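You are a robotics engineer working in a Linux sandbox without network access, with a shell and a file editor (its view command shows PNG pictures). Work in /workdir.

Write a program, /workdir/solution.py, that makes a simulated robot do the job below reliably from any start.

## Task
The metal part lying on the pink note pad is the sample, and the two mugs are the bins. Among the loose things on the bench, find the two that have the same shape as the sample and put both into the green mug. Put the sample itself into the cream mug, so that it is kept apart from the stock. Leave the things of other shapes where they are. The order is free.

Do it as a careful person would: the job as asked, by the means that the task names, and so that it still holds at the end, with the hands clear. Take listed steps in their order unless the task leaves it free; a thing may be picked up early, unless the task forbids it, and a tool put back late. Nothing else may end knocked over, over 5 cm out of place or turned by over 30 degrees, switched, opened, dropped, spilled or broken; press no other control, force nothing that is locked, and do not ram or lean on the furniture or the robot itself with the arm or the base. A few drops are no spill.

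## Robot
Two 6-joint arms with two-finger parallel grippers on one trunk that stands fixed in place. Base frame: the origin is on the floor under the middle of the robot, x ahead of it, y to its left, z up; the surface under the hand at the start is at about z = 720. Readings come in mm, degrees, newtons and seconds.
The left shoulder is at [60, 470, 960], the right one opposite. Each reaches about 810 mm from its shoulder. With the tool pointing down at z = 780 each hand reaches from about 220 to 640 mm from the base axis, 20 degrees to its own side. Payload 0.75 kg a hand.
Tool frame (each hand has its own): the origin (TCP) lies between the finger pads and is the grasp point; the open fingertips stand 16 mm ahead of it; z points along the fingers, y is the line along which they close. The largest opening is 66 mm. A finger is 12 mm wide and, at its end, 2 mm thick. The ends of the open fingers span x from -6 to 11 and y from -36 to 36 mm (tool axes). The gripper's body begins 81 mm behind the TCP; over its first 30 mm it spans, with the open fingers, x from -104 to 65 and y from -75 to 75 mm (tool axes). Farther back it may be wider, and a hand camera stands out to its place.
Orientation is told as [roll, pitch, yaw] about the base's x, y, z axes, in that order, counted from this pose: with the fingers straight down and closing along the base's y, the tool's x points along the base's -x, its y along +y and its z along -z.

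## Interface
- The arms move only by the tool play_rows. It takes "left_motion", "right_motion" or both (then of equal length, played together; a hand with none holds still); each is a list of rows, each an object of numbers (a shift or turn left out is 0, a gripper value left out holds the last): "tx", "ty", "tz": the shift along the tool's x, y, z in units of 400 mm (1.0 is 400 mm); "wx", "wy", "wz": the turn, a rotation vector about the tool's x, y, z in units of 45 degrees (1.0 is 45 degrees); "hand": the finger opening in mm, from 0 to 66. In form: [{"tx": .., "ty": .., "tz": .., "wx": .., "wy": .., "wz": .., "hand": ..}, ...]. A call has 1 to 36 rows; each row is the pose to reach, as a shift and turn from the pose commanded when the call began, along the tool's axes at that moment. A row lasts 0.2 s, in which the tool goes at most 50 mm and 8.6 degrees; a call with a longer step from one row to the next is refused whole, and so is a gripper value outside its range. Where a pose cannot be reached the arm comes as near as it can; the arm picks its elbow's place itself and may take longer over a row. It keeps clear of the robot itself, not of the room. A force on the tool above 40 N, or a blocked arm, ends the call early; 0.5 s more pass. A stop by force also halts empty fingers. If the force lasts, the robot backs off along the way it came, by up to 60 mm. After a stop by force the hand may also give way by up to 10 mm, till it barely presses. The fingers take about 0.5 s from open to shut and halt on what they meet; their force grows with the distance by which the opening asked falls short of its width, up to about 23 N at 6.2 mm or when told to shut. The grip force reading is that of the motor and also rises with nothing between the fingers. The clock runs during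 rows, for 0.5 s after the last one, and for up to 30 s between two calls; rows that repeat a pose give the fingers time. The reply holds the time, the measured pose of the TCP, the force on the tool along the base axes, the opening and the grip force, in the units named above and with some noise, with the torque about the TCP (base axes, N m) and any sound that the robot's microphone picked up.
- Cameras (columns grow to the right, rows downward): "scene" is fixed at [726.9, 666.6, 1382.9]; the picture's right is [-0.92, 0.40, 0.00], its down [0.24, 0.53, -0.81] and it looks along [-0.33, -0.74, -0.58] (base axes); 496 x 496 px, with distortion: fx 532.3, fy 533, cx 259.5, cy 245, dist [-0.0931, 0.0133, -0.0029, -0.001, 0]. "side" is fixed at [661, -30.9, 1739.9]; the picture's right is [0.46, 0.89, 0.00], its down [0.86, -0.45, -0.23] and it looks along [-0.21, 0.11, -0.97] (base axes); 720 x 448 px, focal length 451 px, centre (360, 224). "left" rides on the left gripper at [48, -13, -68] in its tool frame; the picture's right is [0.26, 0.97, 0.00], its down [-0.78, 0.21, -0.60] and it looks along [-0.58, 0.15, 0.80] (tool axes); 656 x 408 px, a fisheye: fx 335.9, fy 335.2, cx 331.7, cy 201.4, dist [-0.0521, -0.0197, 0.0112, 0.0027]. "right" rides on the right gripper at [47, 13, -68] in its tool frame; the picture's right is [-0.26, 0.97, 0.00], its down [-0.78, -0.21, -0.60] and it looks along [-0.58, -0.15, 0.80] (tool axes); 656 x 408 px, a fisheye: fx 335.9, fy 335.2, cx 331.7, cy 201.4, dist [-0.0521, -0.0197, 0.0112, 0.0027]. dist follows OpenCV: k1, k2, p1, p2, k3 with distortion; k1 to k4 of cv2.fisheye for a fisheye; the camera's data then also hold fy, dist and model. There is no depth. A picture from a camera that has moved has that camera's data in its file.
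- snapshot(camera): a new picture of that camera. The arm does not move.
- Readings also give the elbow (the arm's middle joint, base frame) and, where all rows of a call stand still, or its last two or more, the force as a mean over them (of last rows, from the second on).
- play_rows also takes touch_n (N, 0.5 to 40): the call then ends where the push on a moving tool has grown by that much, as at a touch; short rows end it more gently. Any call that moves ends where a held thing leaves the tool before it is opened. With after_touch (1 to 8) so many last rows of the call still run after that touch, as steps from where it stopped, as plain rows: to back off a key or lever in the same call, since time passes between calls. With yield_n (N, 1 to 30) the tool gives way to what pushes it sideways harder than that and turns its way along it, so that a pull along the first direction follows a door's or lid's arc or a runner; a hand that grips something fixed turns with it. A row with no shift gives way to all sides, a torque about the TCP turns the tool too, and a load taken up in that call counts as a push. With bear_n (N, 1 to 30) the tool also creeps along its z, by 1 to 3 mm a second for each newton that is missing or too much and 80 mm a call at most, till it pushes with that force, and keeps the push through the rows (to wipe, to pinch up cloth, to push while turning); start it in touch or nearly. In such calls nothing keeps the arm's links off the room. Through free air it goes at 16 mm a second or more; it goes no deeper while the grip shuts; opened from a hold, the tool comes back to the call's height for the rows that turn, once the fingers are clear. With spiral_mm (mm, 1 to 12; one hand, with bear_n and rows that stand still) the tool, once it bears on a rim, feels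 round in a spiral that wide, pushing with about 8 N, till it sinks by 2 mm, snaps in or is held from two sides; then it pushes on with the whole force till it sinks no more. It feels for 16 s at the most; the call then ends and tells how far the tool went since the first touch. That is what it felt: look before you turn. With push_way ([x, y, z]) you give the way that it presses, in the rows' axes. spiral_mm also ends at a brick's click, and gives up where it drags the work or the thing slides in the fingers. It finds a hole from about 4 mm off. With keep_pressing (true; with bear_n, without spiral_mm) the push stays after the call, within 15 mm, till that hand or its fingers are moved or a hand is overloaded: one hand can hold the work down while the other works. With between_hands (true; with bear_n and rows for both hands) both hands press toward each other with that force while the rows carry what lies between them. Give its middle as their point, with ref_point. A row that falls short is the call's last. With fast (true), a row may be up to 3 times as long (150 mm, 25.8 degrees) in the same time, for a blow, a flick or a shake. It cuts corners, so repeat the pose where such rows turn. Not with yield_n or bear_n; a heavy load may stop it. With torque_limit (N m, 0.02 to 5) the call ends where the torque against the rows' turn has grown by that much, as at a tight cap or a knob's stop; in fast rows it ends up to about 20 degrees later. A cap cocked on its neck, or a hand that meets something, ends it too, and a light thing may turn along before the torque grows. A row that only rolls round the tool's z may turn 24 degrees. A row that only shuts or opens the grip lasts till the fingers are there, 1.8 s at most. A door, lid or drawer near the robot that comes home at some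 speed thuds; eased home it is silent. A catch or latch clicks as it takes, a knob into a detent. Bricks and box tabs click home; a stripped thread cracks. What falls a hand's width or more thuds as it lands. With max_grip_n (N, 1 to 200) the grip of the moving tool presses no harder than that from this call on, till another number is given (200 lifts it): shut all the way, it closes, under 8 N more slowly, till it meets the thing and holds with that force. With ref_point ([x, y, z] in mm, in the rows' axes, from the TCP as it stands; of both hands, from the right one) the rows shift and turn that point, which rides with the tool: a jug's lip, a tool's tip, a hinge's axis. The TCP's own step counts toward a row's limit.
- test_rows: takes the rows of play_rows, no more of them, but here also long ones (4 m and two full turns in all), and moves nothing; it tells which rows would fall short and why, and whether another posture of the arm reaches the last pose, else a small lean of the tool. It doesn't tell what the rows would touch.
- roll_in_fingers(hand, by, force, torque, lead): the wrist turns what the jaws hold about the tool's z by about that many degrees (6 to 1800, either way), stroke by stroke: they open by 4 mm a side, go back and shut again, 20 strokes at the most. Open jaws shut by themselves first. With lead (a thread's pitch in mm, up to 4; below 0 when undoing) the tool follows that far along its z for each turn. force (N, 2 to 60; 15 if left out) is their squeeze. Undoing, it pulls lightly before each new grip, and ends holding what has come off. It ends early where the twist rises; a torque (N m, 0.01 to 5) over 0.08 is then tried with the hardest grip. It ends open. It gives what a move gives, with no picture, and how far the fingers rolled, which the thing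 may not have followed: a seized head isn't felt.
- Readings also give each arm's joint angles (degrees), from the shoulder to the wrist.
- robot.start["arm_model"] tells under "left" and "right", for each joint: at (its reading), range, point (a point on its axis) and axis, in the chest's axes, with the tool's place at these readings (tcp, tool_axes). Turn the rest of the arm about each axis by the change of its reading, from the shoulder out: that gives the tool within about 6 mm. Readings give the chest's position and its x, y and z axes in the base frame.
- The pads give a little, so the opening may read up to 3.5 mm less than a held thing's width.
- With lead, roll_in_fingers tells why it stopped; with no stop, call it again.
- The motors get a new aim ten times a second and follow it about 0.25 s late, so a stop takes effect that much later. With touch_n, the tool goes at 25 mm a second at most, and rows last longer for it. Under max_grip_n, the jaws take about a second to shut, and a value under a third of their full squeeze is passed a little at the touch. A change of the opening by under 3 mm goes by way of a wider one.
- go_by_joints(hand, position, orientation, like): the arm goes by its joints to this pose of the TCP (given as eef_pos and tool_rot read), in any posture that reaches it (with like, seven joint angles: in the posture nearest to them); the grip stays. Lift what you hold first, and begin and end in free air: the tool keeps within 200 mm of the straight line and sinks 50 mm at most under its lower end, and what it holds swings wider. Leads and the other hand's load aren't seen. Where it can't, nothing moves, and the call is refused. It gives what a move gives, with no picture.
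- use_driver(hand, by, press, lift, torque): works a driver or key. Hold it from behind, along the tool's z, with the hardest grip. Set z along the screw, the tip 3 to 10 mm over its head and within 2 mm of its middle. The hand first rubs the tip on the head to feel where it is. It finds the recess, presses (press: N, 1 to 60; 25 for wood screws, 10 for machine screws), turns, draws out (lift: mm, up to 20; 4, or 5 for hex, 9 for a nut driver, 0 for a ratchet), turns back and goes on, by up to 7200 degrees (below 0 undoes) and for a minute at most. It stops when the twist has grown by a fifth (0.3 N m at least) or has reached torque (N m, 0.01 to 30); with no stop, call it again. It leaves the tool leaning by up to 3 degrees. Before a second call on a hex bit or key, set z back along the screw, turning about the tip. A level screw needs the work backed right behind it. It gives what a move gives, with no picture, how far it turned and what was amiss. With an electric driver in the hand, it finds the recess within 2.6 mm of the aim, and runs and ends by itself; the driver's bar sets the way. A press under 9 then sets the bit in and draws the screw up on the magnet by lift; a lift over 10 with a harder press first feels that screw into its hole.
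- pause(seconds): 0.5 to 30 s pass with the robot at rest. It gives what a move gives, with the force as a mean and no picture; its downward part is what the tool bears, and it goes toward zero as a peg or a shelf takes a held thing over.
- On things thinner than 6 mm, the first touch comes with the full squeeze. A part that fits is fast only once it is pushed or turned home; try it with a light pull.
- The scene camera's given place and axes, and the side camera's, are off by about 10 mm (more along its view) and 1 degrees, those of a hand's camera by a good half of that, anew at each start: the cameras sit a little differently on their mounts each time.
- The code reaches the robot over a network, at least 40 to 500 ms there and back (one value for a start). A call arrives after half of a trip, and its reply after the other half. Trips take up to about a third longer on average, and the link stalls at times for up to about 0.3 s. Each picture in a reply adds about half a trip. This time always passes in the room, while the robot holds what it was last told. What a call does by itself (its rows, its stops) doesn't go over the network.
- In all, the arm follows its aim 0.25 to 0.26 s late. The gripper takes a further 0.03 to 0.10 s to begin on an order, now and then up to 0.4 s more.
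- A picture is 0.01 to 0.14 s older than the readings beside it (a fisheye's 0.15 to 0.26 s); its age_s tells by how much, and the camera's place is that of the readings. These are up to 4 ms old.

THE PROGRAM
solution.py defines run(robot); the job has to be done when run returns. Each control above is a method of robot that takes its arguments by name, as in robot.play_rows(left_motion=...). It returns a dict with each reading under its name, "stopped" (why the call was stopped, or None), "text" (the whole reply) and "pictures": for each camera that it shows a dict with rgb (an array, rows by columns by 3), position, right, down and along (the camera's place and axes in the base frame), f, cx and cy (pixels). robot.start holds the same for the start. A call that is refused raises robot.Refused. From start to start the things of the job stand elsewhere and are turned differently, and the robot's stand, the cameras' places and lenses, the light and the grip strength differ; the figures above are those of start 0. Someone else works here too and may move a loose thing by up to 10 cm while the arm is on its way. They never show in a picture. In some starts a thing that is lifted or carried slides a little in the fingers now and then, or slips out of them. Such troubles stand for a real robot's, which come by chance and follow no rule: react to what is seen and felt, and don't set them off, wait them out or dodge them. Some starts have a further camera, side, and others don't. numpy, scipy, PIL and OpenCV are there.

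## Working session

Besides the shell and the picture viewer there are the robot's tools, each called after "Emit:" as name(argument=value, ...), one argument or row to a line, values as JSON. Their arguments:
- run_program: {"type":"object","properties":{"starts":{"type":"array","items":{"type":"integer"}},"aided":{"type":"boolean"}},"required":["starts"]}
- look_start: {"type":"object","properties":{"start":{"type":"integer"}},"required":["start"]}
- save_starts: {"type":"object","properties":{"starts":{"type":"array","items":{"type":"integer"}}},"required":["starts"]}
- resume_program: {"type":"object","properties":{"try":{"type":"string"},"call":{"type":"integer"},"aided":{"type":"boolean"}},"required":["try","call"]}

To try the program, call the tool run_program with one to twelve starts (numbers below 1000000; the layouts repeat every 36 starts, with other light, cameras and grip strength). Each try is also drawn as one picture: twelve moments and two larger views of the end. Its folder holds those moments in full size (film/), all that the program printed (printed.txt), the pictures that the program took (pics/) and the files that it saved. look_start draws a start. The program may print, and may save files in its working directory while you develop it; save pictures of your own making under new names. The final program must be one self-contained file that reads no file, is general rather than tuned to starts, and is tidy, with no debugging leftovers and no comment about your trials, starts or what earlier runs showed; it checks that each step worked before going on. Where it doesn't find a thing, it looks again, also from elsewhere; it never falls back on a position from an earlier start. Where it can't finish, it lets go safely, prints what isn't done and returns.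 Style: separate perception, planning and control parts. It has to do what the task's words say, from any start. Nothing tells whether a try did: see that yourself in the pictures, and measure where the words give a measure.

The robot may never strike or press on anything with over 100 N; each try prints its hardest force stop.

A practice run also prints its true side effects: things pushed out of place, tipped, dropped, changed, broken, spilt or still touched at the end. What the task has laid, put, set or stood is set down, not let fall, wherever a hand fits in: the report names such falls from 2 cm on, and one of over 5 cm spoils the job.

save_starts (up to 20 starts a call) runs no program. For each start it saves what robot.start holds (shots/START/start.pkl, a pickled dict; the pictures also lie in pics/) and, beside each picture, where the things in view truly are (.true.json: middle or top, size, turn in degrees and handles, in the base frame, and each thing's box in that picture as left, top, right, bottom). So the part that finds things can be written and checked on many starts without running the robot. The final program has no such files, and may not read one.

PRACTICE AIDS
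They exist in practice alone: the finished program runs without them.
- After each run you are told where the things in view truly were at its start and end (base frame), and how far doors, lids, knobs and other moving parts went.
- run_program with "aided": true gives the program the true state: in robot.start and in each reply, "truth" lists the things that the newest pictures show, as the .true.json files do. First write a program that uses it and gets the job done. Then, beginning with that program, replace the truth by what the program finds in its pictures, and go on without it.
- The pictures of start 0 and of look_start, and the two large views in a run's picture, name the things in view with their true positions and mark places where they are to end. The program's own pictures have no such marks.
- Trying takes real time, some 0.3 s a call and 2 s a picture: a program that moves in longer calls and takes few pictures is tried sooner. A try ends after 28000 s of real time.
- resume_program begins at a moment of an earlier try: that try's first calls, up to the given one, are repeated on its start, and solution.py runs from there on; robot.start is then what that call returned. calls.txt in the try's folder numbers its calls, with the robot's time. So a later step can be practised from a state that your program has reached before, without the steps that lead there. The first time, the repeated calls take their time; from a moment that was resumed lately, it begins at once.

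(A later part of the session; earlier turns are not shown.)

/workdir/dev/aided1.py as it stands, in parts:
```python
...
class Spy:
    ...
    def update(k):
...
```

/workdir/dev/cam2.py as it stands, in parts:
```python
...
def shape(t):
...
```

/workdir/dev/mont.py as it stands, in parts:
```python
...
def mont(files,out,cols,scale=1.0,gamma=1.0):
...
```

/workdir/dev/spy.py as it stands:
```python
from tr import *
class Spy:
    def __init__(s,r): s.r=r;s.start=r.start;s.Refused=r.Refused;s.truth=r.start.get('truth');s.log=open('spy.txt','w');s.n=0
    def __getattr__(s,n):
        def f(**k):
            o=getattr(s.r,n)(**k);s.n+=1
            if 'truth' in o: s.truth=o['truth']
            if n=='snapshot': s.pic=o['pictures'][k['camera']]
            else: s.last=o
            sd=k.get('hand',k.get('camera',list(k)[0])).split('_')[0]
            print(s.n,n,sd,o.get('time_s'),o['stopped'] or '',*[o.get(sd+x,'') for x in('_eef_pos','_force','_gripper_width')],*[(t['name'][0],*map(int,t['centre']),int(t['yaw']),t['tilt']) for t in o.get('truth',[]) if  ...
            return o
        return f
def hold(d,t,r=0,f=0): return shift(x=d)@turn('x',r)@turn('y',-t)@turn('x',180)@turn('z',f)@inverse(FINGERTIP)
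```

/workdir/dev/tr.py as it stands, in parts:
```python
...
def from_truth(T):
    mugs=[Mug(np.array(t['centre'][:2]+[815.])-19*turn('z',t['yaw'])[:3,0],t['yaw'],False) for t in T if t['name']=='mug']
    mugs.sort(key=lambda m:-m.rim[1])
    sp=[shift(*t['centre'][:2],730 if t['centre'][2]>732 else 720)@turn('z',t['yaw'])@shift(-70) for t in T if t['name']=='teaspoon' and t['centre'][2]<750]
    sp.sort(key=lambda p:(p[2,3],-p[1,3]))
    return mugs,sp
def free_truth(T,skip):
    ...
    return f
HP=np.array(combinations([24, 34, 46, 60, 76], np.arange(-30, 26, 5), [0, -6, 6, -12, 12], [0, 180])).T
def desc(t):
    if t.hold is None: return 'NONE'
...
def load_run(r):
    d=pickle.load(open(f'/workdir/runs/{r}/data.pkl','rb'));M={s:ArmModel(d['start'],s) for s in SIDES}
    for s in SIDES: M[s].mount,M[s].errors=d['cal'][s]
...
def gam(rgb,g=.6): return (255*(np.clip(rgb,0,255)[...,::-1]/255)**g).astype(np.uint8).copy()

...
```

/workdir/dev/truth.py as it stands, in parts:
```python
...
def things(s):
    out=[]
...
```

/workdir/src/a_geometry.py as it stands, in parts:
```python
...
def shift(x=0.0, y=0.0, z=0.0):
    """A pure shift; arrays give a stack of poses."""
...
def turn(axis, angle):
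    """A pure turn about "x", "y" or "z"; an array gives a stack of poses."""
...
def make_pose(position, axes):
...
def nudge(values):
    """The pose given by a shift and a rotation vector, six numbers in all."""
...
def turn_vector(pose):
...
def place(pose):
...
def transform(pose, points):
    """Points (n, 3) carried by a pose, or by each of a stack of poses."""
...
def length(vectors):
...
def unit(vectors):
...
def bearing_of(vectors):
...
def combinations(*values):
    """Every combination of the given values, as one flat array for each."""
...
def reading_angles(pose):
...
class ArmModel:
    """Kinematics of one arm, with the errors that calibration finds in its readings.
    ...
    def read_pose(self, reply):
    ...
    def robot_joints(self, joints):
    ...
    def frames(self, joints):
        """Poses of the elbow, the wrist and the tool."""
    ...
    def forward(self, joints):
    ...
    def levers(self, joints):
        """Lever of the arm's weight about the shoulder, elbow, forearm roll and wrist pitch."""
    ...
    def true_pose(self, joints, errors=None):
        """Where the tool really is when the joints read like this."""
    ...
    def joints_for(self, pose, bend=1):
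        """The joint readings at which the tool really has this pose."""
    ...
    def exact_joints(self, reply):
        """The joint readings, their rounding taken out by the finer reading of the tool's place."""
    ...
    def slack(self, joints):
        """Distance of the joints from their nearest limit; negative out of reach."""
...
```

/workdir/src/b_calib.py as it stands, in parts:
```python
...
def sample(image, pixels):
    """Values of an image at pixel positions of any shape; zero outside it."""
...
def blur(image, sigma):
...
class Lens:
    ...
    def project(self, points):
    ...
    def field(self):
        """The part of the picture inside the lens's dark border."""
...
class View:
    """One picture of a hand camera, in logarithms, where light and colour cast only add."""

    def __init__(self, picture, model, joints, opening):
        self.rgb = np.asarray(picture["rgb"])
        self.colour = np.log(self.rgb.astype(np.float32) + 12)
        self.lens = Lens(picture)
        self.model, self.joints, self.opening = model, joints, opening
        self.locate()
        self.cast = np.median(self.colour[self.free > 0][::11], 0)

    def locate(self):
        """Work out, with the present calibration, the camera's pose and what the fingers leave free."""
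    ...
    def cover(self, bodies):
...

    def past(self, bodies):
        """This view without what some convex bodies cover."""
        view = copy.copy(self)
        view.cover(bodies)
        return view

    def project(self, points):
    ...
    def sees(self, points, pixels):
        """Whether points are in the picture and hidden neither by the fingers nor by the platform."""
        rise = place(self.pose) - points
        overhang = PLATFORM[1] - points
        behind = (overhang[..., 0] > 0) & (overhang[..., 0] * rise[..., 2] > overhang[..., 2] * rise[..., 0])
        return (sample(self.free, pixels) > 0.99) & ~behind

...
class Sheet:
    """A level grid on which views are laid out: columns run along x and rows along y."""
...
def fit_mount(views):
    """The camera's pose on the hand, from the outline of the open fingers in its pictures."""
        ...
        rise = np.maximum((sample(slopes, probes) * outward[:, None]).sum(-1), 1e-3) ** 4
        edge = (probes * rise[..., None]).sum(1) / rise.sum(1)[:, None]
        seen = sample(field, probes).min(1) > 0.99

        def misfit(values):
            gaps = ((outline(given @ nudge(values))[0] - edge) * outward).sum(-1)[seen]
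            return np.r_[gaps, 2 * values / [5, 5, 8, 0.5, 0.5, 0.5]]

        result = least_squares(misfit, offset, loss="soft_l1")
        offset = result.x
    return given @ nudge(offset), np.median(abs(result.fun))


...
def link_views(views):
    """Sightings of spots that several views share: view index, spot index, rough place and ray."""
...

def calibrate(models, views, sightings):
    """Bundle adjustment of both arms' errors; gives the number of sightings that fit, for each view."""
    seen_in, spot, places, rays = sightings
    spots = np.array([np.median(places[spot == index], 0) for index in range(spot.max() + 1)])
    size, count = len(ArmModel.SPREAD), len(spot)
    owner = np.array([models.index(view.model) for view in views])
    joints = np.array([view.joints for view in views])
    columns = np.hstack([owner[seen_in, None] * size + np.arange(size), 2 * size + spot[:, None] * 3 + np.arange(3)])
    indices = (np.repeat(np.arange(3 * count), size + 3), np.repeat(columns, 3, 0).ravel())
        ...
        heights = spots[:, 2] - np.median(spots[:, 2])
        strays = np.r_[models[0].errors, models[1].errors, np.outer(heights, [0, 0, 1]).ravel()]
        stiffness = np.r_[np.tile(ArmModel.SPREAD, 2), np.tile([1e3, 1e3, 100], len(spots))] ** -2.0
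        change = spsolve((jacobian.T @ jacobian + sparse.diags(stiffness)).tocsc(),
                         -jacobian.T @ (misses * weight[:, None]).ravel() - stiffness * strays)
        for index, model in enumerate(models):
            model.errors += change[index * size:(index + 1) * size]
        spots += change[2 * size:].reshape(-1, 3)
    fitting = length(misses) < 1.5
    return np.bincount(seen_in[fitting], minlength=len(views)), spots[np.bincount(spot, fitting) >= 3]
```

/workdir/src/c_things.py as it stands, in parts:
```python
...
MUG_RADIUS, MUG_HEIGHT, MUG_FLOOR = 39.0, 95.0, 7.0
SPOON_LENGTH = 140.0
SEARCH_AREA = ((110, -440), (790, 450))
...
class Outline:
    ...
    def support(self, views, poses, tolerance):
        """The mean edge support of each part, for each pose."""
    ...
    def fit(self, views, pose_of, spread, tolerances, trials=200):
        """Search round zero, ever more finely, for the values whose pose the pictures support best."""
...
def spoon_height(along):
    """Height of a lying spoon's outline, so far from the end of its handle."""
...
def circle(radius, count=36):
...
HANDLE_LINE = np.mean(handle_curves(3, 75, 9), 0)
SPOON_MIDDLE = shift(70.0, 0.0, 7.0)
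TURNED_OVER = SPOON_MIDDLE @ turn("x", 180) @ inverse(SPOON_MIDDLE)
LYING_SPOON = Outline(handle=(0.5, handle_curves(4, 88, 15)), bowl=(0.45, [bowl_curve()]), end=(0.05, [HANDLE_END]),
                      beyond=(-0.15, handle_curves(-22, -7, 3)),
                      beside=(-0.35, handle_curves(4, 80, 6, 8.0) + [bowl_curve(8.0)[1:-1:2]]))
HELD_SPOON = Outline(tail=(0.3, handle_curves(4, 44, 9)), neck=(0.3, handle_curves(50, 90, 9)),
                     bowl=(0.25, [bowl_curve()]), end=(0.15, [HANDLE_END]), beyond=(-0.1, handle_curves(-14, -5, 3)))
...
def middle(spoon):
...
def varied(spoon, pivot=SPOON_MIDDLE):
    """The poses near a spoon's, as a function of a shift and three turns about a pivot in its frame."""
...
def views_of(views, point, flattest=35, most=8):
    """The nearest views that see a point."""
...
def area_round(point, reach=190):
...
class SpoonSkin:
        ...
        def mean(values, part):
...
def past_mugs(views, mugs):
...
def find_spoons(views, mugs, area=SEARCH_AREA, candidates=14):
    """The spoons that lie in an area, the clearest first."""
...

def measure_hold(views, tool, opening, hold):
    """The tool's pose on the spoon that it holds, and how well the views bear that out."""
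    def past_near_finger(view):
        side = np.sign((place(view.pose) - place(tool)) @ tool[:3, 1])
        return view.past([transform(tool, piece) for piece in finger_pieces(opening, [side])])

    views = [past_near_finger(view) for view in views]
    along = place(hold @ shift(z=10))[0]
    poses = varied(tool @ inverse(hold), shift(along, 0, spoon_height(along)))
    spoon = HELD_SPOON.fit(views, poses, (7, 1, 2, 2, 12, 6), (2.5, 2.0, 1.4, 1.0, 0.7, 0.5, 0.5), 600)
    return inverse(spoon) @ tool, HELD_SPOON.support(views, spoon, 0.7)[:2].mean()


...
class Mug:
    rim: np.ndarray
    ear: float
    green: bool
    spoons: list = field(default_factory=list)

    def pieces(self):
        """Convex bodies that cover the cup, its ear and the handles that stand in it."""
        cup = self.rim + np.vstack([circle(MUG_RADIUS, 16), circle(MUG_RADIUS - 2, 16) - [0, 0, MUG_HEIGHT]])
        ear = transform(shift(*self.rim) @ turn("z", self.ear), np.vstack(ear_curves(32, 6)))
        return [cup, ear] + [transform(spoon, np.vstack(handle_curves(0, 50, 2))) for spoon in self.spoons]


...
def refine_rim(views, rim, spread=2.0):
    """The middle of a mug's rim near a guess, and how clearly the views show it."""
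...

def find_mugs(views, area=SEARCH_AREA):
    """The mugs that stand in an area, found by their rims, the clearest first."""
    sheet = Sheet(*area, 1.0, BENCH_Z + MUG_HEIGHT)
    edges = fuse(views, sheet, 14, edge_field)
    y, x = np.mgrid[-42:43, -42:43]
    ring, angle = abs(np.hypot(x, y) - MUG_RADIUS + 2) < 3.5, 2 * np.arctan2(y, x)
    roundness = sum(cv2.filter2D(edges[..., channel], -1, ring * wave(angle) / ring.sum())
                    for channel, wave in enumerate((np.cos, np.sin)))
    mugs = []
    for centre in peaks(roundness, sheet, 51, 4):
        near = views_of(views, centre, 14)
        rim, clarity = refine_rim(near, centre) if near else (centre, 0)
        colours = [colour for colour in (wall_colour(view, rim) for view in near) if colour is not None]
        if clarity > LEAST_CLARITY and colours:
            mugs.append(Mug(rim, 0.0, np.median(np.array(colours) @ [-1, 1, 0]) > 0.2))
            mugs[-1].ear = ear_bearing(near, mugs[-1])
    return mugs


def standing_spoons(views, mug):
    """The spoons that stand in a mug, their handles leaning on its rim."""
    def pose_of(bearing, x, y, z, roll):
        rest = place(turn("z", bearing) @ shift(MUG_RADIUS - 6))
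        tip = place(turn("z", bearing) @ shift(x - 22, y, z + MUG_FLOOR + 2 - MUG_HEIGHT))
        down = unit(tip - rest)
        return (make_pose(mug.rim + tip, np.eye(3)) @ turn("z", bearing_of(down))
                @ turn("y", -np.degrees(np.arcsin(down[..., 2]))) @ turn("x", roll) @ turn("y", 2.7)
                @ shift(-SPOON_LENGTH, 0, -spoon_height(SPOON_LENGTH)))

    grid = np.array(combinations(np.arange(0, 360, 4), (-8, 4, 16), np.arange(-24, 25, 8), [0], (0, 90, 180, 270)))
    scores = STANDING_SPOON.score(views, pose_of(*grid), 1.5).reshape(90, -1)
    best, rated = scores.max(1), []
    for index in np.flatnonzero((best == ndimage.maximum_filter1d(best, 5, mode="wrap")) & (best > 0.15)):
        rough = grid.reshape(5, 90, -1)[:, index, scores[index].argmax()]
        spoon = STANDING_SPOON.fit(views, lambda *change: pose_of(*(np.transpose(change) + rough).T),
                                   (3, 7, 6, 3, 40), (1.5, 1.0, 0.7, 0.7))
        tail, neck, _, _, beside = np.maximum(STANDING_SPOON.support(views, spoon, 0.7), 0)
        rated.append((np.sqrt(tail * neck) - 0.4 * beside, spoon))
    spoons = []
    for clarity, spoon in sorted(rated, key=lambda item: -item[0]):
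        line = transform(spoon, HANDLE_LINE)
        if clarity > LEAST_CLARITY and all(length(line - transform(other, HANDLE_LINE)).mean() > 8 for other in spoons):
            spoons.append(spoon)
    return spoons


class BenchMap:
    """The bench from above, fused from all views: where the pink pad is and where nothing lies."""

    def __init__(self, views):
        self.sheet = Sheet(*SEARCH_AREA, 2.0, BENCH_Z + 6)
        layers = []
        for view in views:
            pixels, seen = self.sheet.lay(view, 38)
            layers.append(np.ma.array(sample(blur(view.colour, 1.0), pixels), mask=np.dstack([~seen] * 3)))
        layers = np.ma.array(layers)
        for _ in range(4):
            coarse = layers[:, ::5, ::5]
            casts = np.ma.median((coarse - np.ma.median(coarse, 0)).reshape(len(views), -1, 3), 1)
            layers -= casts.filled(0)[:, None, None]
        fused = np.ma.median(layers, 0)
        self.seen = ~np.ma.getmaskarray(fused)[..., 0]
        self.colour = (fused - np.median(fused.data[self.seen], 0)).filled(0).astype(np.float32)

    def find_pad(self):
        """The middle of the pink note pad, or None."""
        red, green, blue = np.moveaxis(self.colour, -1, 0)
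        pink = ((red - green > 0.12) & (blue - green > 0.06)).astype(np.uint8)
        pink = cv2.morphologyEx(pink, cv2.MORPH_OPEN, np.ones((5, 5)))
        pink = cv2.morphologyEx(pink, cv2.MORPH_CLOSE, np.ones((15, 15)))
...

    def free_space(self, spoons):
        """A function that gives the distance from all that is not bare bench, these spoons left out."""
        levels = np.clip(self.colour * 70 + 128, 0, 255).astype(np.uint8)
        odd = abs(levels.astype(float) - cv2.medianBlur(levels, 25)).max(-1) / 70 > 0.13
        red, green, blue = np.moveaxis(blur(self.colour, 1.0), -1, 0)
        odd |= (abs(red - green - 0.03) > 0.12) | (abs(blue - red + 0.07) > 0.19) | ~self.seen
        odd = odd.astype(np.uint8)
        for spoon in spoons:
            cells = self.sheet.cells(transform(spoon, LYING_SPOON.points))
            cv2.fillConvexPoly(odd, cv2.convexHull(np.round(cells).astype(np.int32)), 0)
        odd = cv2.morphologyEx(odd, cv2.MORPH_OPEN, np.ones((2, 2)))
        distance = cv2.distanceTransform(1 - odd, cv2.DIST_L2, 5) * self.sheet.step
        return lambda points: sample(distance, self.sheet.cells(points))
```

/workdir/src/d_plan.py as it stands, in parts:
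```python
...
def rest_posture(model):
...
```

View /workdir/dev/m1.png

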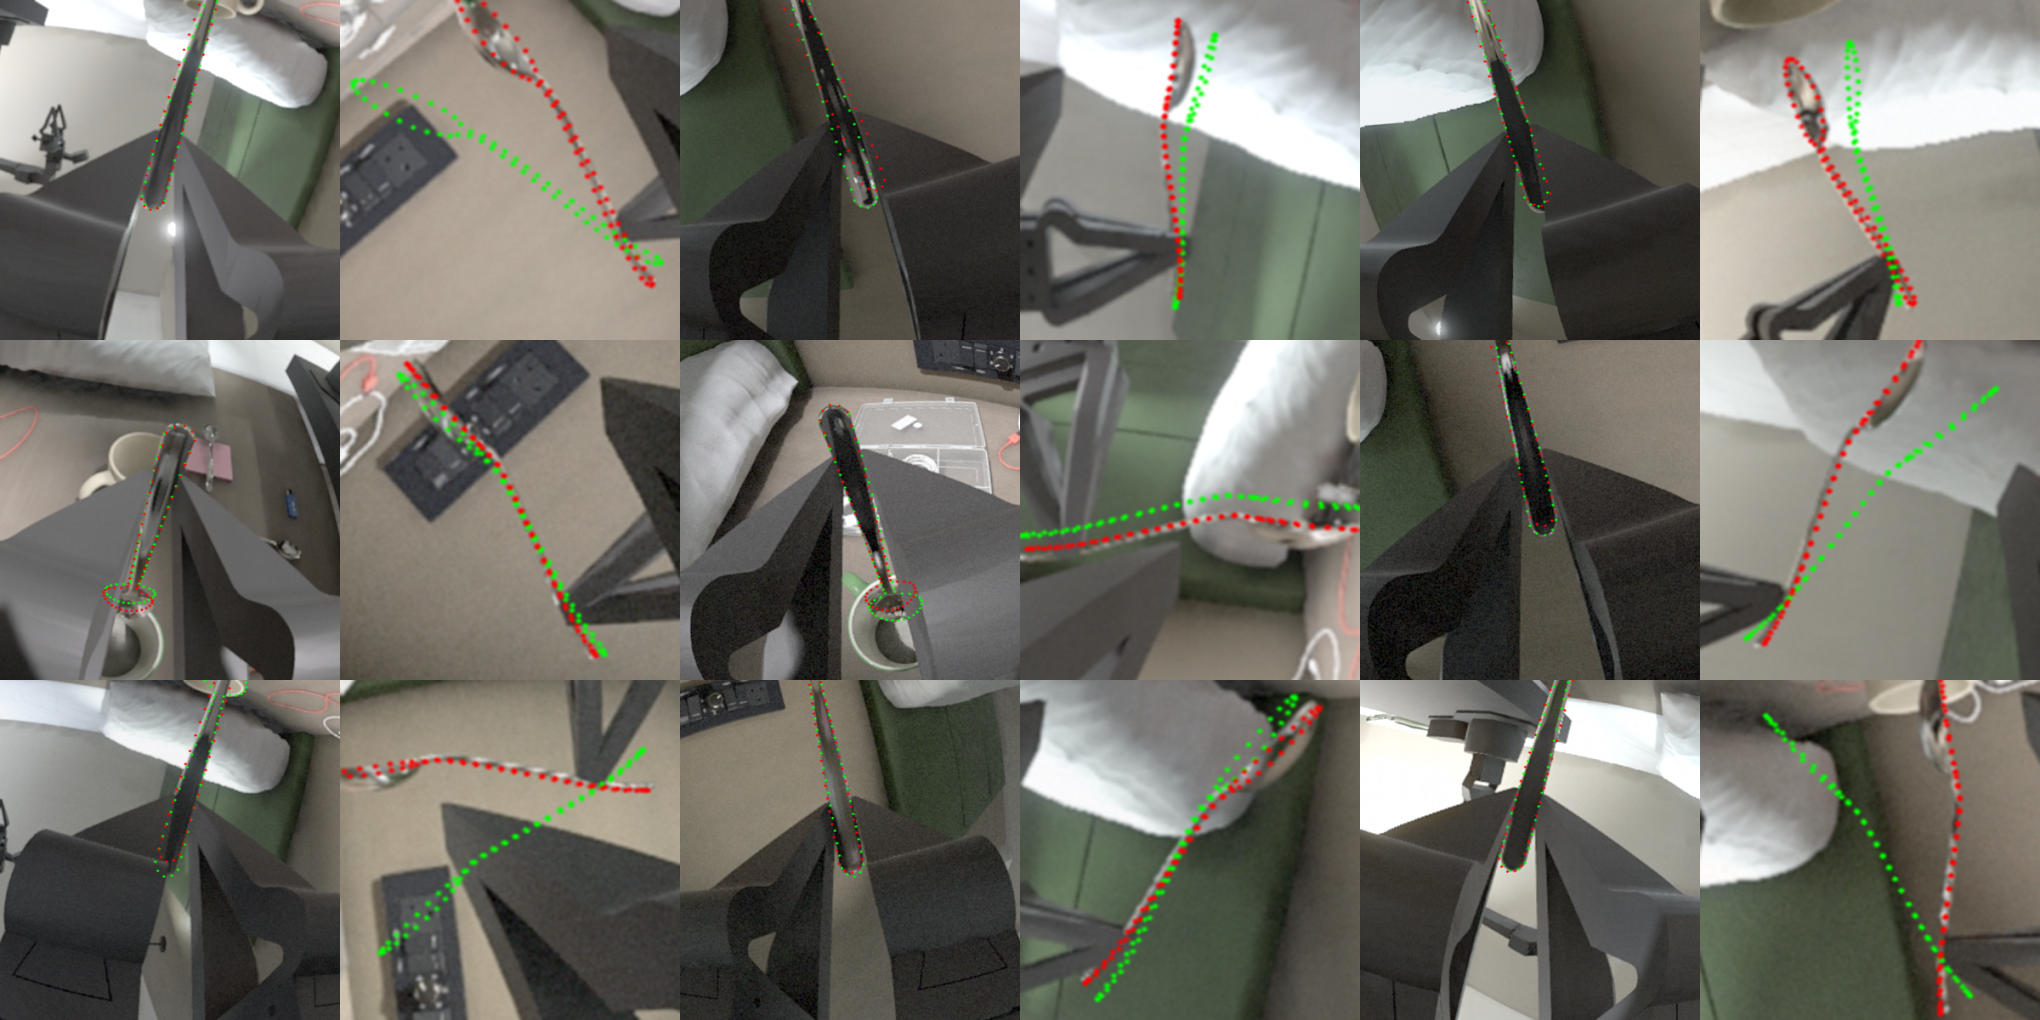

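```bash
cd /workdir && cat > src/e_control.py <<'E'
# ======================================================================================
# Control
# ======================================================================================

class Setback(Exception):
    """A step did not work out."""


class Arm:
    """Brings one soft, sticky arm to true poses, and takes its camera's pictures."""

    def __init__(self, robot, side):
        self.robot, self.side = robot, side
        self.model = ArmModel(robot.start, side)
        self.opening = FULL_OPENING
        self.command = self.model.read_pose(robot.start)
        self.sense = np.zeros(6)
        self.hold = None
        self.take(robot.start)

    def take(self, reply):
        self.joints = self.model.exact_joints(reply)
        self.width = reply[self.side + "_gripper_width"]
        self.force = np.array(reply[self.side + "_force"])

    @property
    def pose(self):
        return self.model.true_pose(self.joints)

    @property
    def bend(self):
        return 1 if self.joints[4] >= 0 else -1

    def aim(self, joints, last):
        """The joints to ask for so that, coming from the last ones, the arm comes to rest at these."""
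        self.sense = np.clip(self.sense + (joints - last) / 0.1, -1, 1)
        load = np.r_[0, self.model.levers(joints) / [500, 300, 90, 90], 0]
        sag = [0, 0.31, 0, 0, 0, 0] + load * [0, 0.85, 0.32, 0.6, 0.3, 0]
        friction = [0.14, 0.48, 0.36, 0.08, 0.2, 0.22] + load * [0, 0.48, 0, 0, 0, 0]
        return joints - sag + friction * self.sense

    def finish(self, reply, command, may_stop=False):
        self.take(reply)
        self.command = self.model.read_pose(reply) if reply["stopped"] else command
        if reply["stopped"] and not may_stop:
            raise Setback(f"the {self.side} arm stopped: {reply['stopped']}")
        return bool(reply["stopped"])

    def swing(self, joints, stride=80):
        """Go to a posture through free air, no joint turning by more than the stride in one call."""
        count = int(abs(joints - self.joints).max() / stride) + 1
        for stop in np.linspace(self.joints, joints, count + 1)[1:]:
            aim = np.clip(self.aim(stop, self.joints), *self.model.limits)
            command = self.model.forward(aim)
            try:
                self.finish(self.robot.go_by_joints(hand=self.side, position=place(command).tolist(),
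                                                    orientation=reading_angles(command).tolist(),
                                                    like=self.model.robot_joints(aim)), command)
            except self.robot.Refused as refusal:
                if stride < 25:
                    raise Setback(f"the {self.side} arm has no way there: {refusal}") from refusal
                self.swing(stop, stride / 2)

    def play(self, commands, openings, may_stop=False, **options):
        """Send commanded poses as rows; tells whether the call was stopped."""
        rows = []
        for command, opening in zip(commands, openings):
            change = inverse(self.command) @ command
            values = np.r_[place(change) / 400, turn_vector(change) / 45, opening]
            rows.append(dict(zip(("tx", "ty", "tz", "wx", "wy", "wz", "hand"), values.tolist())))
        try:
            reply = self.robot.play_rows(**{self.side + "_motion": rows}, **options)
        except self.robot.Refused as refusal:
            raise Setback(f"the {self.side} arm's move was refused: {refusal}") from refusal
        self.opening = openings[-1]
        return self.finish(reply, commands[-1], may_stop)

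    def glide(self, pose, step=18.0, touch=None):
        """Go straight to a true pose, so many mm in each row; tells whether a touch ended that early."""
        start, last, commands = self.pose, self.joints, []
        change = inverse(start) @ pose
        change = np.r_[place(change), turn_vector(change)]
        count = min(int(max(length(change[:3]) / step, length(change[3:]) / 5)) + 1, 34)
        for share in np.arange(1, count + 1) / count:
            joints = self.model.joints_for(start @ nudge(change * share), self.bend)
            if self.model.slack(joints) < 0 or abs(joints - last).max() > 25:
                raise Setback(f"the {self.side} arm cannot follow the line")
            commands.append(self.model.forward(self.aim(joints, last)))
            last = joints
        options = {"touch_n": touch, "may_stop": True} if touch else {}
        return self.play(commands + commands[-1:], [self.opening] * (count + 1), **options)

    def grip(self, *openings):
        self.play([self.command] * len(openings), openings)

    def look(self):
        self.take(self.robot.pause(seconds=0.5))
        picture = self.robot.snapshot(camera=self.side)["pictures"][self.side]
        return View(picture, self.model, self.joints, self.width)


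E
cat > solution.py <<'E'
import sys; sys.path.insert(0,'/workdir/dev')
from spy import *
def run(robot):
    robot=Spy(robot);A={s:Arm(robot,s) for s in SIDES};LOG=[]
    cal=pickle.load(open('/workdir/runs/005_start0/data.pkl','rb'))['cal']
    for s in SIDES: A[s].model.mount,A[s].model.errors=cal[s]
    out=open('exp.txt','w')
    def say(*a,**k): print(*a,file=out,flush=True,**k)
    def look(a,tag,**k):
        v=a.look();LOG.append(dict(tag=tag,side=a.side,pic=robot.pic,joints=a.joints,width=a.width,truth=robot.truth,poses={s:A[s].pose for s in SIDES},**k));return v
    a=A['left'];A['right'].swing(rest_posture(A['right'].model));m=a.model
    def sp(): return min([t for t in robot.truth if t['name']=='teaspoon'],key=lambda t:length(t['centre']-place(a.pose)))
    def pick(d,tl,touch,step):
        t=sp();p=shift(*t['centre'][:2],730 if t['centre'][2]>733 else 720)@turn('z',t['yaw'])@shift(-70);G=shift(7,0,0)@p@hold(d,tl)
        a.swing(a.model.joints_for(shift(z=45)@G));a.opening=22;a.glide(shift(z=10)@G,10);say('\n',d,tl,touch,step,place(a.pose)-place(G),a.force,end=' | ')
        r=a.glide(shift(z=-5)@G,step,touch);say(r,place(a.pose)-place(G),a.force,end=' | ')
        if r and touch==4: say(robot.last['text'][:400])
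        try: a.grip(14,0,0)
        except Setback as e: say(e)
        say(place(a.pose)-place(G),a.force,a.width,end=' | ');a.glide(shift(z=40)@G);t=sp();say(a.width,transform(inverse(a.pose@inverse(hold(d,tl))),np.array([t['centre']]))[0].round(),t['tilt'],end=' ')
        return G
    try:
        a.swing(m.joints_for(shift(430,207,770)@hold(0,10)));robot.pause(seconds=3);a.swing(m.joints_for(shift(430,207,900)@hold(0,10)));look(a,'near')
        for touch,step in[(4,2),(6,2),(6,1),(10,2),(10,1),(15,2)]:
            pick(46,10,touch,step);S=shift(382,207,720)@hold(46,10);a.glide(shift(z=10)@S);say(a.glide(shift(z=-5)@S,step,touch),place(a.pose)-place(S),end='');a.grip(14,22,22);a.glide(shift(z=60)@S);look(a,'near')
        for k,(d,ang) in enumerate([(46,-100),(46,0),(56,0),(66,0),(46,0),(56,0)]):
            try:
                G=pick(d,10,6,1);look(a,'lifted')
                if ang:
                    S=shift(382,207,720)@hold(d,10);a.glide(shift(z=130)@S);T=shift(382,207,850)@turn('x',ang)@hold(d,10);a.swing(m.joints_for(T));a.glide(shift(z=-30)@T);a.grip(30,30)
                else:
                    robot.pause(seconds=8);say(a.width,sp()['tilt'],end=' ');a.glide(shift(z=10)@G);a.glide(shift(z=-5)@G,2,6);a.grip(14,22,22);a.glide(shift(z=60)@G)
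            except Setback as e: say(e);a.grip(30)
            a.swing(m.joints_for(shift(430,207,860)@hold(0,10)));a.grip(66);look(a,'near');say(sp())
        a.swing(rest_posture(m));a=A['right'];a.swing(a.model.joints_for(shift(494,-150,860)@turn('z',-90)@hold(0,10)));look(a,'near')
        for d in(46,54,46):
            G=pick(d,10,6,1);look(a,'lifted');robot.pause(seconds=8);say(sp()['tilt']);a.glide(shift(z=10)@G);a.glide(shift(z=-5)@G,2,6);a.grip(14,22,22);a.glide(shift(z=60)@G);look(a,'near')
    finally:
        pickle.dump(dict(start=robot.start,log=LOG,cal=cal),open('data.pkl','wb'))
E
```

```text
(no output)
```

Emit:
run_program(
  starts=[0],
  aided=true,
)

```text
start 0: the program ran to its end; ended at 437 s after 221 calls; force stops 0; side effects: none; picture: runs/008_start0/film.png
truly, at the start (base frame, mm): teaspoon middle [462.0, 207.0, 727.0], turned 1.0 degrees; mug middle [612.0, 229.0, 767.0], turned -75.0 degrees; teaspoon middle [316.0, -15.0, 727.0], turned -151.0 degrees; teaspoon middle [495.0, -170.0, 736.0], turned -90.0 degrees; mug middle [652.0, -118.0, 767.0], turned 48.0 degrees; usb stick middle [345.0, -120.0, 724.0], turned -90.0 degrees; pencil middle [360.0, 150.0, 724.0], turned -5.0 degrees; sticky notes middle [495.0, -170.0, 725.0], turned -90.0 degrees; room key middle [415.0, 70.0, 721.0], turned -90.0 degrees; marker pen middle [400.0, 340.0, 729.0], turned -10.0 degrees
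truly, at the end (base frame, mm): teaspoon middle [428.0, 141.0, 727.0], turned 56.0 degrees; mug middle [612.0, 229.0, 767.0], turned -75.0 degrees; teaspoon middle [316.0, -15.0, 727.0], turned -151.0 degrees; teaspoon middle [492.0, -171.0, 736.0], turned -91.0 degrees; mug middle [652.0, -118.0, 767.0], turned 48.0 degrees; sticky notes middle [495.0, -170.0, 725.0], turned -90.0 degrees; usb stick middle [345.0, -120.0, 724.0], turned -90.0 degrees; room key middle [415.0, 70.0, 721.0], turned -90.0 degrees; pencil middle [363.0, 156.0, 724.0], turned -2.0 degrees; red cable middle [853.0, -77.0, 722.0]; coiled ivory cable small plug middle [718.0, 154.0, 732.0], turned -163.0 degrees; marker pen middle [400.0, 340.0, 729.0], turned -10.0 degrees; coiled ivory cable middle [737.0, 176.0, 727.0]; coiled ivory cable wide plug middle [758.0, 171.0, 735.0], turned -150.0 degrees; red cable small plug middle [906.0, -49.0, 727.0], turned -155.0 degrees; clear organiser box middle [767.0, 180.0, 733.0], turned -78.0 degrees
truly, parts that move: left bench drawer slides from 0 (shut) to 360 (open) mm: 0 at the start, 0 to 0 on the way, 0 at the end; right bench drawer slides from 0 (shut) to 360 (open) mm: 0 at the start, 0 to 0 on the way, 0 at the end
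```

```bash
cd /workdir; cat runs/008_start0/exp.txt
```

```text
 46 10 4 2 [-0.1 -0.4 11.3] [ 3.6 -2.1  5. ] | True [-1.1  0.5  7.7] [ 6.  -5.1 -2.2] | time_s: 20.2
left_eef_pos: [435.5, 214.2, 744.2]
left_tool_rot: [-0.6, 7.8, -178.5]
left_force: [6.0, -5.1, -2.2]
left_wrist_torque: [0.33, 0.22, 0.0]
left_gripper_width: 21.5
left_gripper_force: 0.1
left_joint angles: [36.6, 37.5, 0.0, 99.7, -8.7, 37.4, -135.3]
left_elbow: [244.1, 333.0, 1162.0]
right_eef_pos: [320.2, -469.1, 1079.6]
right_tool_rot: [0.9, 1.9, -0.5]
right_force: [-0.3, 1.8, -1.6]
[-0.9  0.9  7.8] [ 6.3 -4.  -1.6] 0.0 | 0.0 [ 58.   4. -45.] 0 True [ 5.7 -4.  21.7]
 46 10 6 2 [-0.5 -0.3 10.5] [-10.9   7.2   5.9] | True [-0.5 -0.1  0. ] [-3.7  2.   1.3] | [-0.8  0.3  0.2] [-4.   2.9  2.3] 6.4 | 6.4 [64.  1.  8.] 2 True [ 5.4 -2.8 18.9]
 46 10 6 1 [ 0.2 -0.5 11. ] [-5.4  3.6  6. ] | True [-0.6  0.8  9.5] [-6.2  4.3 -0.4] | [0.  0.9 9.7] [-4.4  3.8 -0.2] 0.0 | 0.0 [ 57.   3. -42.] 0 True [ 8.7 -5.3 19.8]
 46 10 10 2 [0.2 0.6 9.5] [-10.5   8.6   6.1] | True [ 0.   0.5 -0.1] [-4.4  2.6  2. ] | [ 0.7 -0.  -0.1] [ 0.2 -0.7 -0.3] 6.4 | 6.4 [63.  0.  7.] 1 False [ 4.  -3.3  3.3]
 46 10 10 1 [-0.9  0.  10.6] [-10.2   8.5   5.9] | True [-0.5 -0.4 -0. ] [-2.   1.3 -0.6] | [-1.   0.1  0.2] [ 2.1 -0.1  0.4] 6.4 | 6.4 [64. -0.  8.] 1 True [ 1.5 -2.5  1.8]
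 46 10 15 2 [-0.1  0.5  9.6] [-9.2  7.6  6.1] | False [ 0.1  0.1 -0.2] [-12.9  10.2  15.6] | [ 1.6 -1.   0. ] [-10.    7.5  12.7] 6.4 | 6.4 [62. -1.  7.] 0 True [ 0.4 -0.4 -0.1]
 46 10 6 1 [-0.9 -0.  10. ] [-9.   7.8  5.9] | True [-0.9 -0.7  0.1] [-5.   3.4  1.8] | [-1.1  0.2 -0. ] [-0.3 -0.4  0.4] 6.4 | 6.4 [63. -0.  8.] 1 {'name': 'teaspoon', 'centre': [426.0, 150.0, 727.0], 'size': [140.0, 29.0, 14.0], 'yaw': 59.0, 'tilt': 0, 'foot_top_z': [720.0, 734.0], 'handles': [[416.0, 133.0, 727.0]]}

 46 10 6 1 [0.1 0.8 9.8] [-10.6  11.8   6.4] | True [-0.5 -1.5  0.2] [-6.7  5.7  0.4] | [-0.8 -0.6  0.2] [-4.6  4.6 -0.5] 6.1 | 6.1 [66.  7.  8.] 16 6.1 16 {'name': 'teaspoon', 'centre': [428.0, 148.0, 727.0], 'size': [140.0, 29.0, 14.0], 'yaw': 59.0, 'tilt': 18, 'foot_top_z': [716.0, 739.0], 'handles': [[418.0, 132.0, 727.0]]}

 56 10 6 1 [-1.4 -0.8  9.9] [-12.1  12.    5.1] | True [-0.8 -1.3  5.6] [-6.6  8.2  2.3] | [-1.2 -1.   5.6] [ 8.1 -7.3  0.5] 5.8 | 5.8 [68.  7.  2.] 15 5.8 16 {'name': 'teaspoon', 'centre': [420.0, 150.0, 727.0], 'size': [140.0, 29.0, 14.0], 'yaw': 54.0, 'tilt': 18, 'foot_top_z': [716.0, 739.0], 'handles': [[409.0, 134.0, 727.0]]}

 66 10 6 1 [-0.7  0.7 10.1] [-11.2  12.2   5.6] | True [-0.6  0.1  6.5] [-2.7  3.  -0.5] | [-0.7  0.1  6.6] [-2.4  1.9 -0.4] 5.2 | 5.2 [66.  6.  1.] 12 5.2 12 {'name': 'teaspoon', 'centre': [423.0, 147.0, 727.0], 'size': [140.0, 29.0, 14.0], 'yaw': 54.0, 'tilt': 18, 'foot_top_z': [716.0, 739.0], 'handles': [[412.0, 131.0, 727.0]]}

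 46 10 6 1 [ 0.6 -1.4 11.7] [-2.4  3.1  5.7] | True [ 0.  -0.6 10. ] [-3.2  4.8 -0.9] | [-0.9 -1.5 10.3] [ 1.  -0.5  0. ] 0.0 | 0.0 [ 69.  12. -44.] 18 0.0 18 {'name': 'teaspoon', 'centre': [423.0, 147.0, 727.0], 'size': [140.0, 29.0, 14.0], 'yaw': 54.0, 'tilt': 18, 'foot_top_z': [716.0, 739.0], 'handles': [[412.0, 131.0, 727.0]]}

 56 10 6 1 [ 0.4  0.2 10. ] [-9.4 11.9  5.3] | True [-0.4 -0.   0.3] [-8.9  9.4  0.2] | [-0.6  0.3  0.5] [-3.2  3.7  1.3] 5.5 | 5.5 [65.  6.  7.] 15 5.5 15 {'name': 'teaspoon', 'centre': [428.0, 141.0, 727.0], 'size': [140.0, 29.0, 14.0], 'yaw': 56.0, 'tilt': 5, 'foot_top_z': [719.0, 735.0], 'handles': [[417.0, 125.0, 727.0]]}

 46 10 6 1 [-1.3 -1.4  8.8] [-3.4 -2.7  3.9] | True [-1.2 -1.   7.7] [ 9.4  8.  -0.6] | [-1.6 -1.6  6.2] [ 2.3  1.9 -1.9] 0.0 | 0.0 [ 72. -11. -46.] 1 1

 54 10 6 1 [ 1.4 -0.3  9.5] [-0.2  0.   4. ] | True [ 1.9 -0.2  9.1] [ 7.9  5.8 -0.1] | [1.1 0.  7.9] [10.4  8.3 -0.3] 0.0 | 0.0 [ 74. -12. -46.] 1 1

 46 10 6 1 [-3.  -1.2  7.5] [-19.3 -16.2   5.5] | True [-2.8 -1.   5. ] [11.1  8.9 -1.3] | [-2.5 -0.9  5.6] [-10.2  -8.6  -0.4] 0.0 | 0.0 [ 76. -17. -49.] 1 1
```

```bash
cd /workdir && python3 - <<'E'
p='src/c_things.py';s=open(p).read()
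a=s.index('    def free_space(self, spoons)')
s=s[:a]+'''    def heights(self):
        """Heights that the hands keep above: over loose things, and over bulky ones such as pillows."""
        bulky = (blur(self.foreign.astype(np.float32), 5) > 0.6) & (self.sheet.points[..., 0] > PLATFORM[1][0] + 150)
        bulky = cv2.morphologyEx(bulky.astype(np.uint8), cv2.MORPH_OPEN, np.ones((45, 45)))
        depth = cv2.distanceTransform(cv2.dilate(bulky, np.ones((21, 21))), cv2.DIST_L2, 5) * self.sheet.step
        return BENCH_Z + np.interp(depth, [0, 20, 140], [20, 70, 150]).astype(np.float32)

    def height_at(self, points):
        return sample(self.relief, np.clip(self.sheet.cells(points), 0, np.array(self.relief.shape[::-1]) - 1))

    def free_space(self, lying):
        """A function that gives the distance from all that is not bare bench, with spoons lying like this."""
        levels = np.clip(self.colour * 70 + 128, 0, 255).astype(np.uint8)
        odd = abs(levels.astype(float) - cv2.medianBlur(levels, 25)).max(-1) / 70 > 0.13
        odd = (odd | self.foreign | ~self.seen).astype(np.uint8)
        for value, spoons in enumerate((self.spoons, lying)):
            for spoon in spoons:
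                cells = self.sheet.cells(transform(spoon, LYING_SPOON.points))
                cv2.fillConvexPoly(odd, cv2.convexHull(np.round(cells).astype(np.int32)), value)
        odd = cv2.morphologyEx(odd, cv2.MORPH_OPEN, np.ones((2, 2)))
        distance = cv2.distanceTransform(1 - odd, cv2.DIST_L2, 5) * self.sheet.step
        return lambda points: sample(distance, self.sheet.cells(points))


'''
s=s.replace('''.filled(0).astype(np.float32)

    def find_pad''','''.filled(0).astype(np.float32)
        red, green, blue = np.moveaxis(blur(self.colour, 1.0), -1, 0)
        self.foreign = (abs(red - green - 0.03) > 0.12) | (abs(blue - red + 0.07) > 0.19)
        self.relief = self.heights()
        self.spoons = spoons

    def find_pad''').replace('''    def __init__(self, views):
        self.sheet = Sheet(*SEARCH_AREA, 2.0''','''    def __init__(self, views, spoons):
        self.sheet = Sheet((110, -540), (800, 560), 2.0''')
s=s.replace('''    grid = np.array(combinations(np.arange(0, 360, 4), (-8, 4, 16), np''','''    views = [view.past([], mouth=(mug.rim, MUG_RADIUS - 5)) for view in views]
    grid = np.array(combinations(np.arange(0, 360, 4), np.arange(-8, 50, 11), np''')
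s=s.replace("make_pose(mug.rim + tip, np.eye(3))","shift(*(mug.rim + tip).T)")
open(p,'w').write(s)
p='src/b_calib.py';s=open(p).read()
s=s.replace('''    def past(self, bodies):
        """This view without what some convex bodies cover."""
        view = copy.copy(self)
''','''    def past(self, bodies, mouth=None):
        """This view without what convex bodies cover, or a wall below a round mouth (middle, radius)."""
        view = copy.copy(self)
        view.mouth = mouth
''').replace('''joints, opening
        self.locate()''','''joints, opening
        self.mouth = None
        self.locate()''').replace('''        return (sample(self.free, pixels) > 0.99) & ~behind''','''        if self.mouth:
            offset = points - self.mouth[0]
            crossing = offset - rise * offset[..., 2:] / rise[..., 2:]
            behind |= (offset[..., 2] < 0) & (length(crossing) > self.mouth[1])
        return (sample(self.free, pixels) > 0.99) & ~behind''')
open(p,'w').write(s)
p='src/e_control.py';s=open(p).read()
s=s.replace('''    def grip(self''','''    def land(self, pose):
        """Stand the fingertips lightly on the ground, which is near the height of this pose."""
        self.glide(shift(z=10) @ pose, 10)
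        below = shift(z=-4) @ pose
        if not self.glide(below, 2.5, touch=25):
            pressed = place(self.pose)[2] - place(below)[2]
            self.play([shift(z=np.clip(pressed - 2, 0, 8)) @ self.command], [self.opening])

    def grip(self''').replace('''        self.force = np.array(reply[self.side + "_force"])\n''','').replace("        self.hold = None\n","        self.load = None\n")
s=s.replace('''        self.take(robot.start)

''','''        self.take(robot.start)
        self.sight = View(robot.start["pictures"][side], self.model, self.joints, FULL_OPENING)

''',1)
open(p,'w').write(s)
E
cat > src/d_plan.py <<'E'
# ======================================================================================
# Planning
# ======================================================================================

FINGERTIP = shift(1.0, 0.0, 16.2)
# Spheres (x, y, z, radius) that cover a finger, the gripper's body and a spoon, each in its own frame.
FINGER_SPHERES = np.array([[3, 1.5, 12, 4], [1, 4, 0, 9], [0, 8, -15, 14], [-1, 13, -35, 21], [2, 19, -58, 26]], float)
BODY_SPHERES = np.array([[0, -45, -100, 32], [0, 45, -100, 32], [0, 0, -110, 38], [0, 0, -155, 38],
                         [0, 0, -200, 42], [-80, 0, -105, 34], [-45, 0, -118, 30], [48, 0, -84, 26]], float)
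SPOON_SPHERES = np.array([[x, 0, spoon_height(x), 5] for x in range(4, 100, 11)] + [[110, 0, 8, 13], [127, 0, 8, 13]])
GRASP_OPENING = 22.0
OVER_SPOON, OVER_MUG = shift(z=45), shift(z=110)


def hand_spheres(opening):
    finger = FINGER_SPHERES + [0, opening / 2, 0, 0]
    return np.vstack([finger, finger * [1, -1, 1, 1], BODY_SPHERES])


def carried(pose, spheres):
    return np.c_[transform(pose, spheres[:, :3]), spheres[:, 3]]


def forearm_points(model, joints):
    elbow, wrist, _ = model.frames(joints)
    return np.linspace(place(elbow), place(wrist), 5, endpoint=False, axis=-2)


def arm_spheres(model, joints, margin=12):
    """Spheres round an arm's hand and forearm, in the base frame."""
    forearm = np.c_[forearm_points(model, joints), np.full(5, 45)]
    return np.vstack([carried(model.true_pose(joints), hand_spheres(FULL_OPENING)), forearm]) + [0, 0, 0, margin]


class Room:
    """Distances from the things that a hand must not run into."""

    def __init__(self, bench, mugs, spheres=()):
        self.bench, self.mugs = bench, list(mugs)
        handles = [carried(spoon, SPOON_SPHERES[:4]) for mug in self.mugs for spoon in mug.spoons]
        self.spheres = np.vstack([np.zeros((0, 4)), *handles, *spheres])

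    def gaps(self, centres, radii, entered=None):
        """Free space round each set of spheres; the entered mug counts as hollow."""
        beyond = np.maximum(np.maximum(PLATFORM[0] - centres, centres - PLATFORM[1]), 0)
        gap = length(beyond)
        for mug in self.mugs:
            offset = centres - mug.rim
            out, up = length(offset[..., :2]) - MUG_RADIUS, np.maximum(offset[..., 2], 0)
            gap = np.minimum(gap, np.hypot(np.maximum(abs(out + 2) - 2 if mug is entered else out, 0), up))
            ear = offset @ turn("z", mug.ear)[:3, :3] - [45, 0, -40]
            gap = np.minimum(gap, np.hypot(np.maximum(length(ear[..., ::2]) - 26, 0), ear[..., 1]) - 8)
        for *centre, radius in self.spheres:
            gap = np.minimum(gap, length(centres - centre) - radius)
        return (gap - radii).min(-1)

    def headroom(self, centres, radii):
        """Free space between each set of spheres and what lies on the bench."""
        ground = self.bench.height_at(centres) if self.bench else BENCH_Z + MUG_HEIGHT
        return (centres[..., 2] - radii - ground).min(-1)

    def hand_gap(self, tool, opening, entered=None):
        spheres = hand_spheres(opening)
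        return np.minimum(self.gaps(transform(tool, spheres[:, :3]), spheres[:, 3], entered),
                          self.headroom(transform(tool, BODY_SPHERES[:, :3]), BODY_SPHERES[:, 3]))


def all_holds():
    """Ways to hold a spoon by its handle: tool poses in the spoon's frame, and the costs of their slants."""
    along, tilt, roll, flip = combinations([40, 47, 55, 65, 76], np.arange(-30, 26, 5), [0, -6, 6, -12, 12], [0, 180])
    tools = (shift(x=along) @ turn("x", roll) @ turn("y", -tilt) @ turn("x", 180) @ turn("z", flip)
             @ inverse(FINGERTIP))
    return tools, (roll / 4) ** 2 + flip / 120 + ((tilt - 8) / 15) ** 2


HOLDS, SLANT_COSTS = all_holds()


def hold_costs(failures):
    """The cost of each hold; after failed grasps another part of the handle is favoured."""
    favoured = (47, 47, 55, 65, 40, 76)[failures % 6]
    return SLANT_COSTS + abs(place(HOLDS @ FINGERTIP)[:, 0] - favoured) / 6


def footing(spoon):
    """The level frame, on its ground, of a lying spoon."""
    x, y, z = middle(spoon)
    return shift(x, y, max(z - 7, BENCH_Z)) @ turn("z", bearing_of(spoon[:3, 0])) @ shift(-SPOON_LENGTH / 2)


def lift_off(spoon):
    """The shifts that lift a spoon, first drawing it out if it reaches under the platform."""
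    out = PLATFORM[1][0] + 25 - transform(spoon, SPOON_SPHERES[:, :3])[:, 0].min()
    return [shift(z=20), shift(out, 0, 20), shift(out, 0, 55)] if out > 0 else [shift(z=55)]


def shortfall(value, least, ample):
    """A cost that is nought from an ample value on and endless below the least."""
    return np.where(value >= least, 4 * np.clip((ample - value) / (ample - least), 0, 1) ** 2, np.inf)


def posture_cost(model, tools, bend=1):
    """How ill an arm suits these tool poses: near a limit, or with the wrist nearly straight."""
    joints = model.joints_for(tools, bend)
    return shortfall(model.slack(joints), 3, 15) + shortfall(abs(joints[..., 4]), 12, 30)


def grasp_costs(model, room, tools, shifts=(OVER_SPOON,)):
    """Costs of taking these tool poses at the bench, and of the shifted poses that lead to and from them."""
    costs = posture_cost(model, tools)
    able = np.isfinite(costs)
    if able.any():
        poses = np.array([np.eye(4), *shifts])[:, None] @ tools[able]
        costs[able] += (posture_cost(model, poses[1:]).max(0)
                        + shortfall(room.hand_gap(poses, GRASP_OPENING).min(0), 6, 25))
    return costs


@dataclass(eq=False)
class Insertion:
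    """The tool pose at which a spoon is let go in a mug, and the bend of the wrist that reaches it."""
    cost: float
    tool: np.ndarray
    bend: int


def plan_insertion(model, room, mug, hold, joints=None):
    """The best way to stand the held spoon in a mug; with joints, one near that posture."""
    heading, lean, drop = combinations(np.arange(0, 360, 10), [0, 8, 15, 21, -8, -15, -21], [6, 12, 18, 32])
    floor = mug.rim - [0, 0, MUG_HEIGHT - MUG_FLOOR]
    for spoon in mug.spoons[:1]:
        floor = floor + 7 * unit(spoon[:3, 0] * [1, 1, 0]) + [0, 0, 6]
    tools = (shift(*floor) @ turn("z", heading) @ shift(z=drop + 38 * np.cos(np.radians(lean)))
             @ turn("y", 90 - lean) @ shift(38 - SPOON_LENGTH, 0, -8)
             @ (hold if hold[2, 2] < 0 else TURNED_OVER @ hold))
    common = (lean / 20) ** 2 + (drop / 14) ** 2 + (np.degrees(np.arccos(-tools[:, 2, 2])) / 70) ** 2
    best = Insertion(np.inf, tools[0], 1)
    for bend in (1, -1):
        costs = common + posture_cost(model, tools, bend) + (bend < 0)
        able, costs = tools[np.isfinite(costs)], costs[np.isfinite(costs)]
        if not len(able):
            continue
        descent = shift(z=np.array([[0], [30]])) @ able
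        costs += (posture_cost(model, OVER_MUG @ able, bend)
                  + shortfall(room.hand_gap(descent, GRASP_OPENING, mug).min(0), 3, 14))
        if joints is not None:
            costs += np.nan_to_num(abs(model.joints_for(OVER_MUG @ able, bend) - joints).max(-1)) / 60
        if costs.min() < best.cost:
            best = Insertion(costs.min(), able[costs.argmin()], bend)
    return best


@dataclass(eq=False)
class Transfer:
    """One pick and place: into the mug, or on to a spot of the bench from which that is easier."""
    cost: float = np.inf
    side: str = ""
    hold: np.ndarray = None
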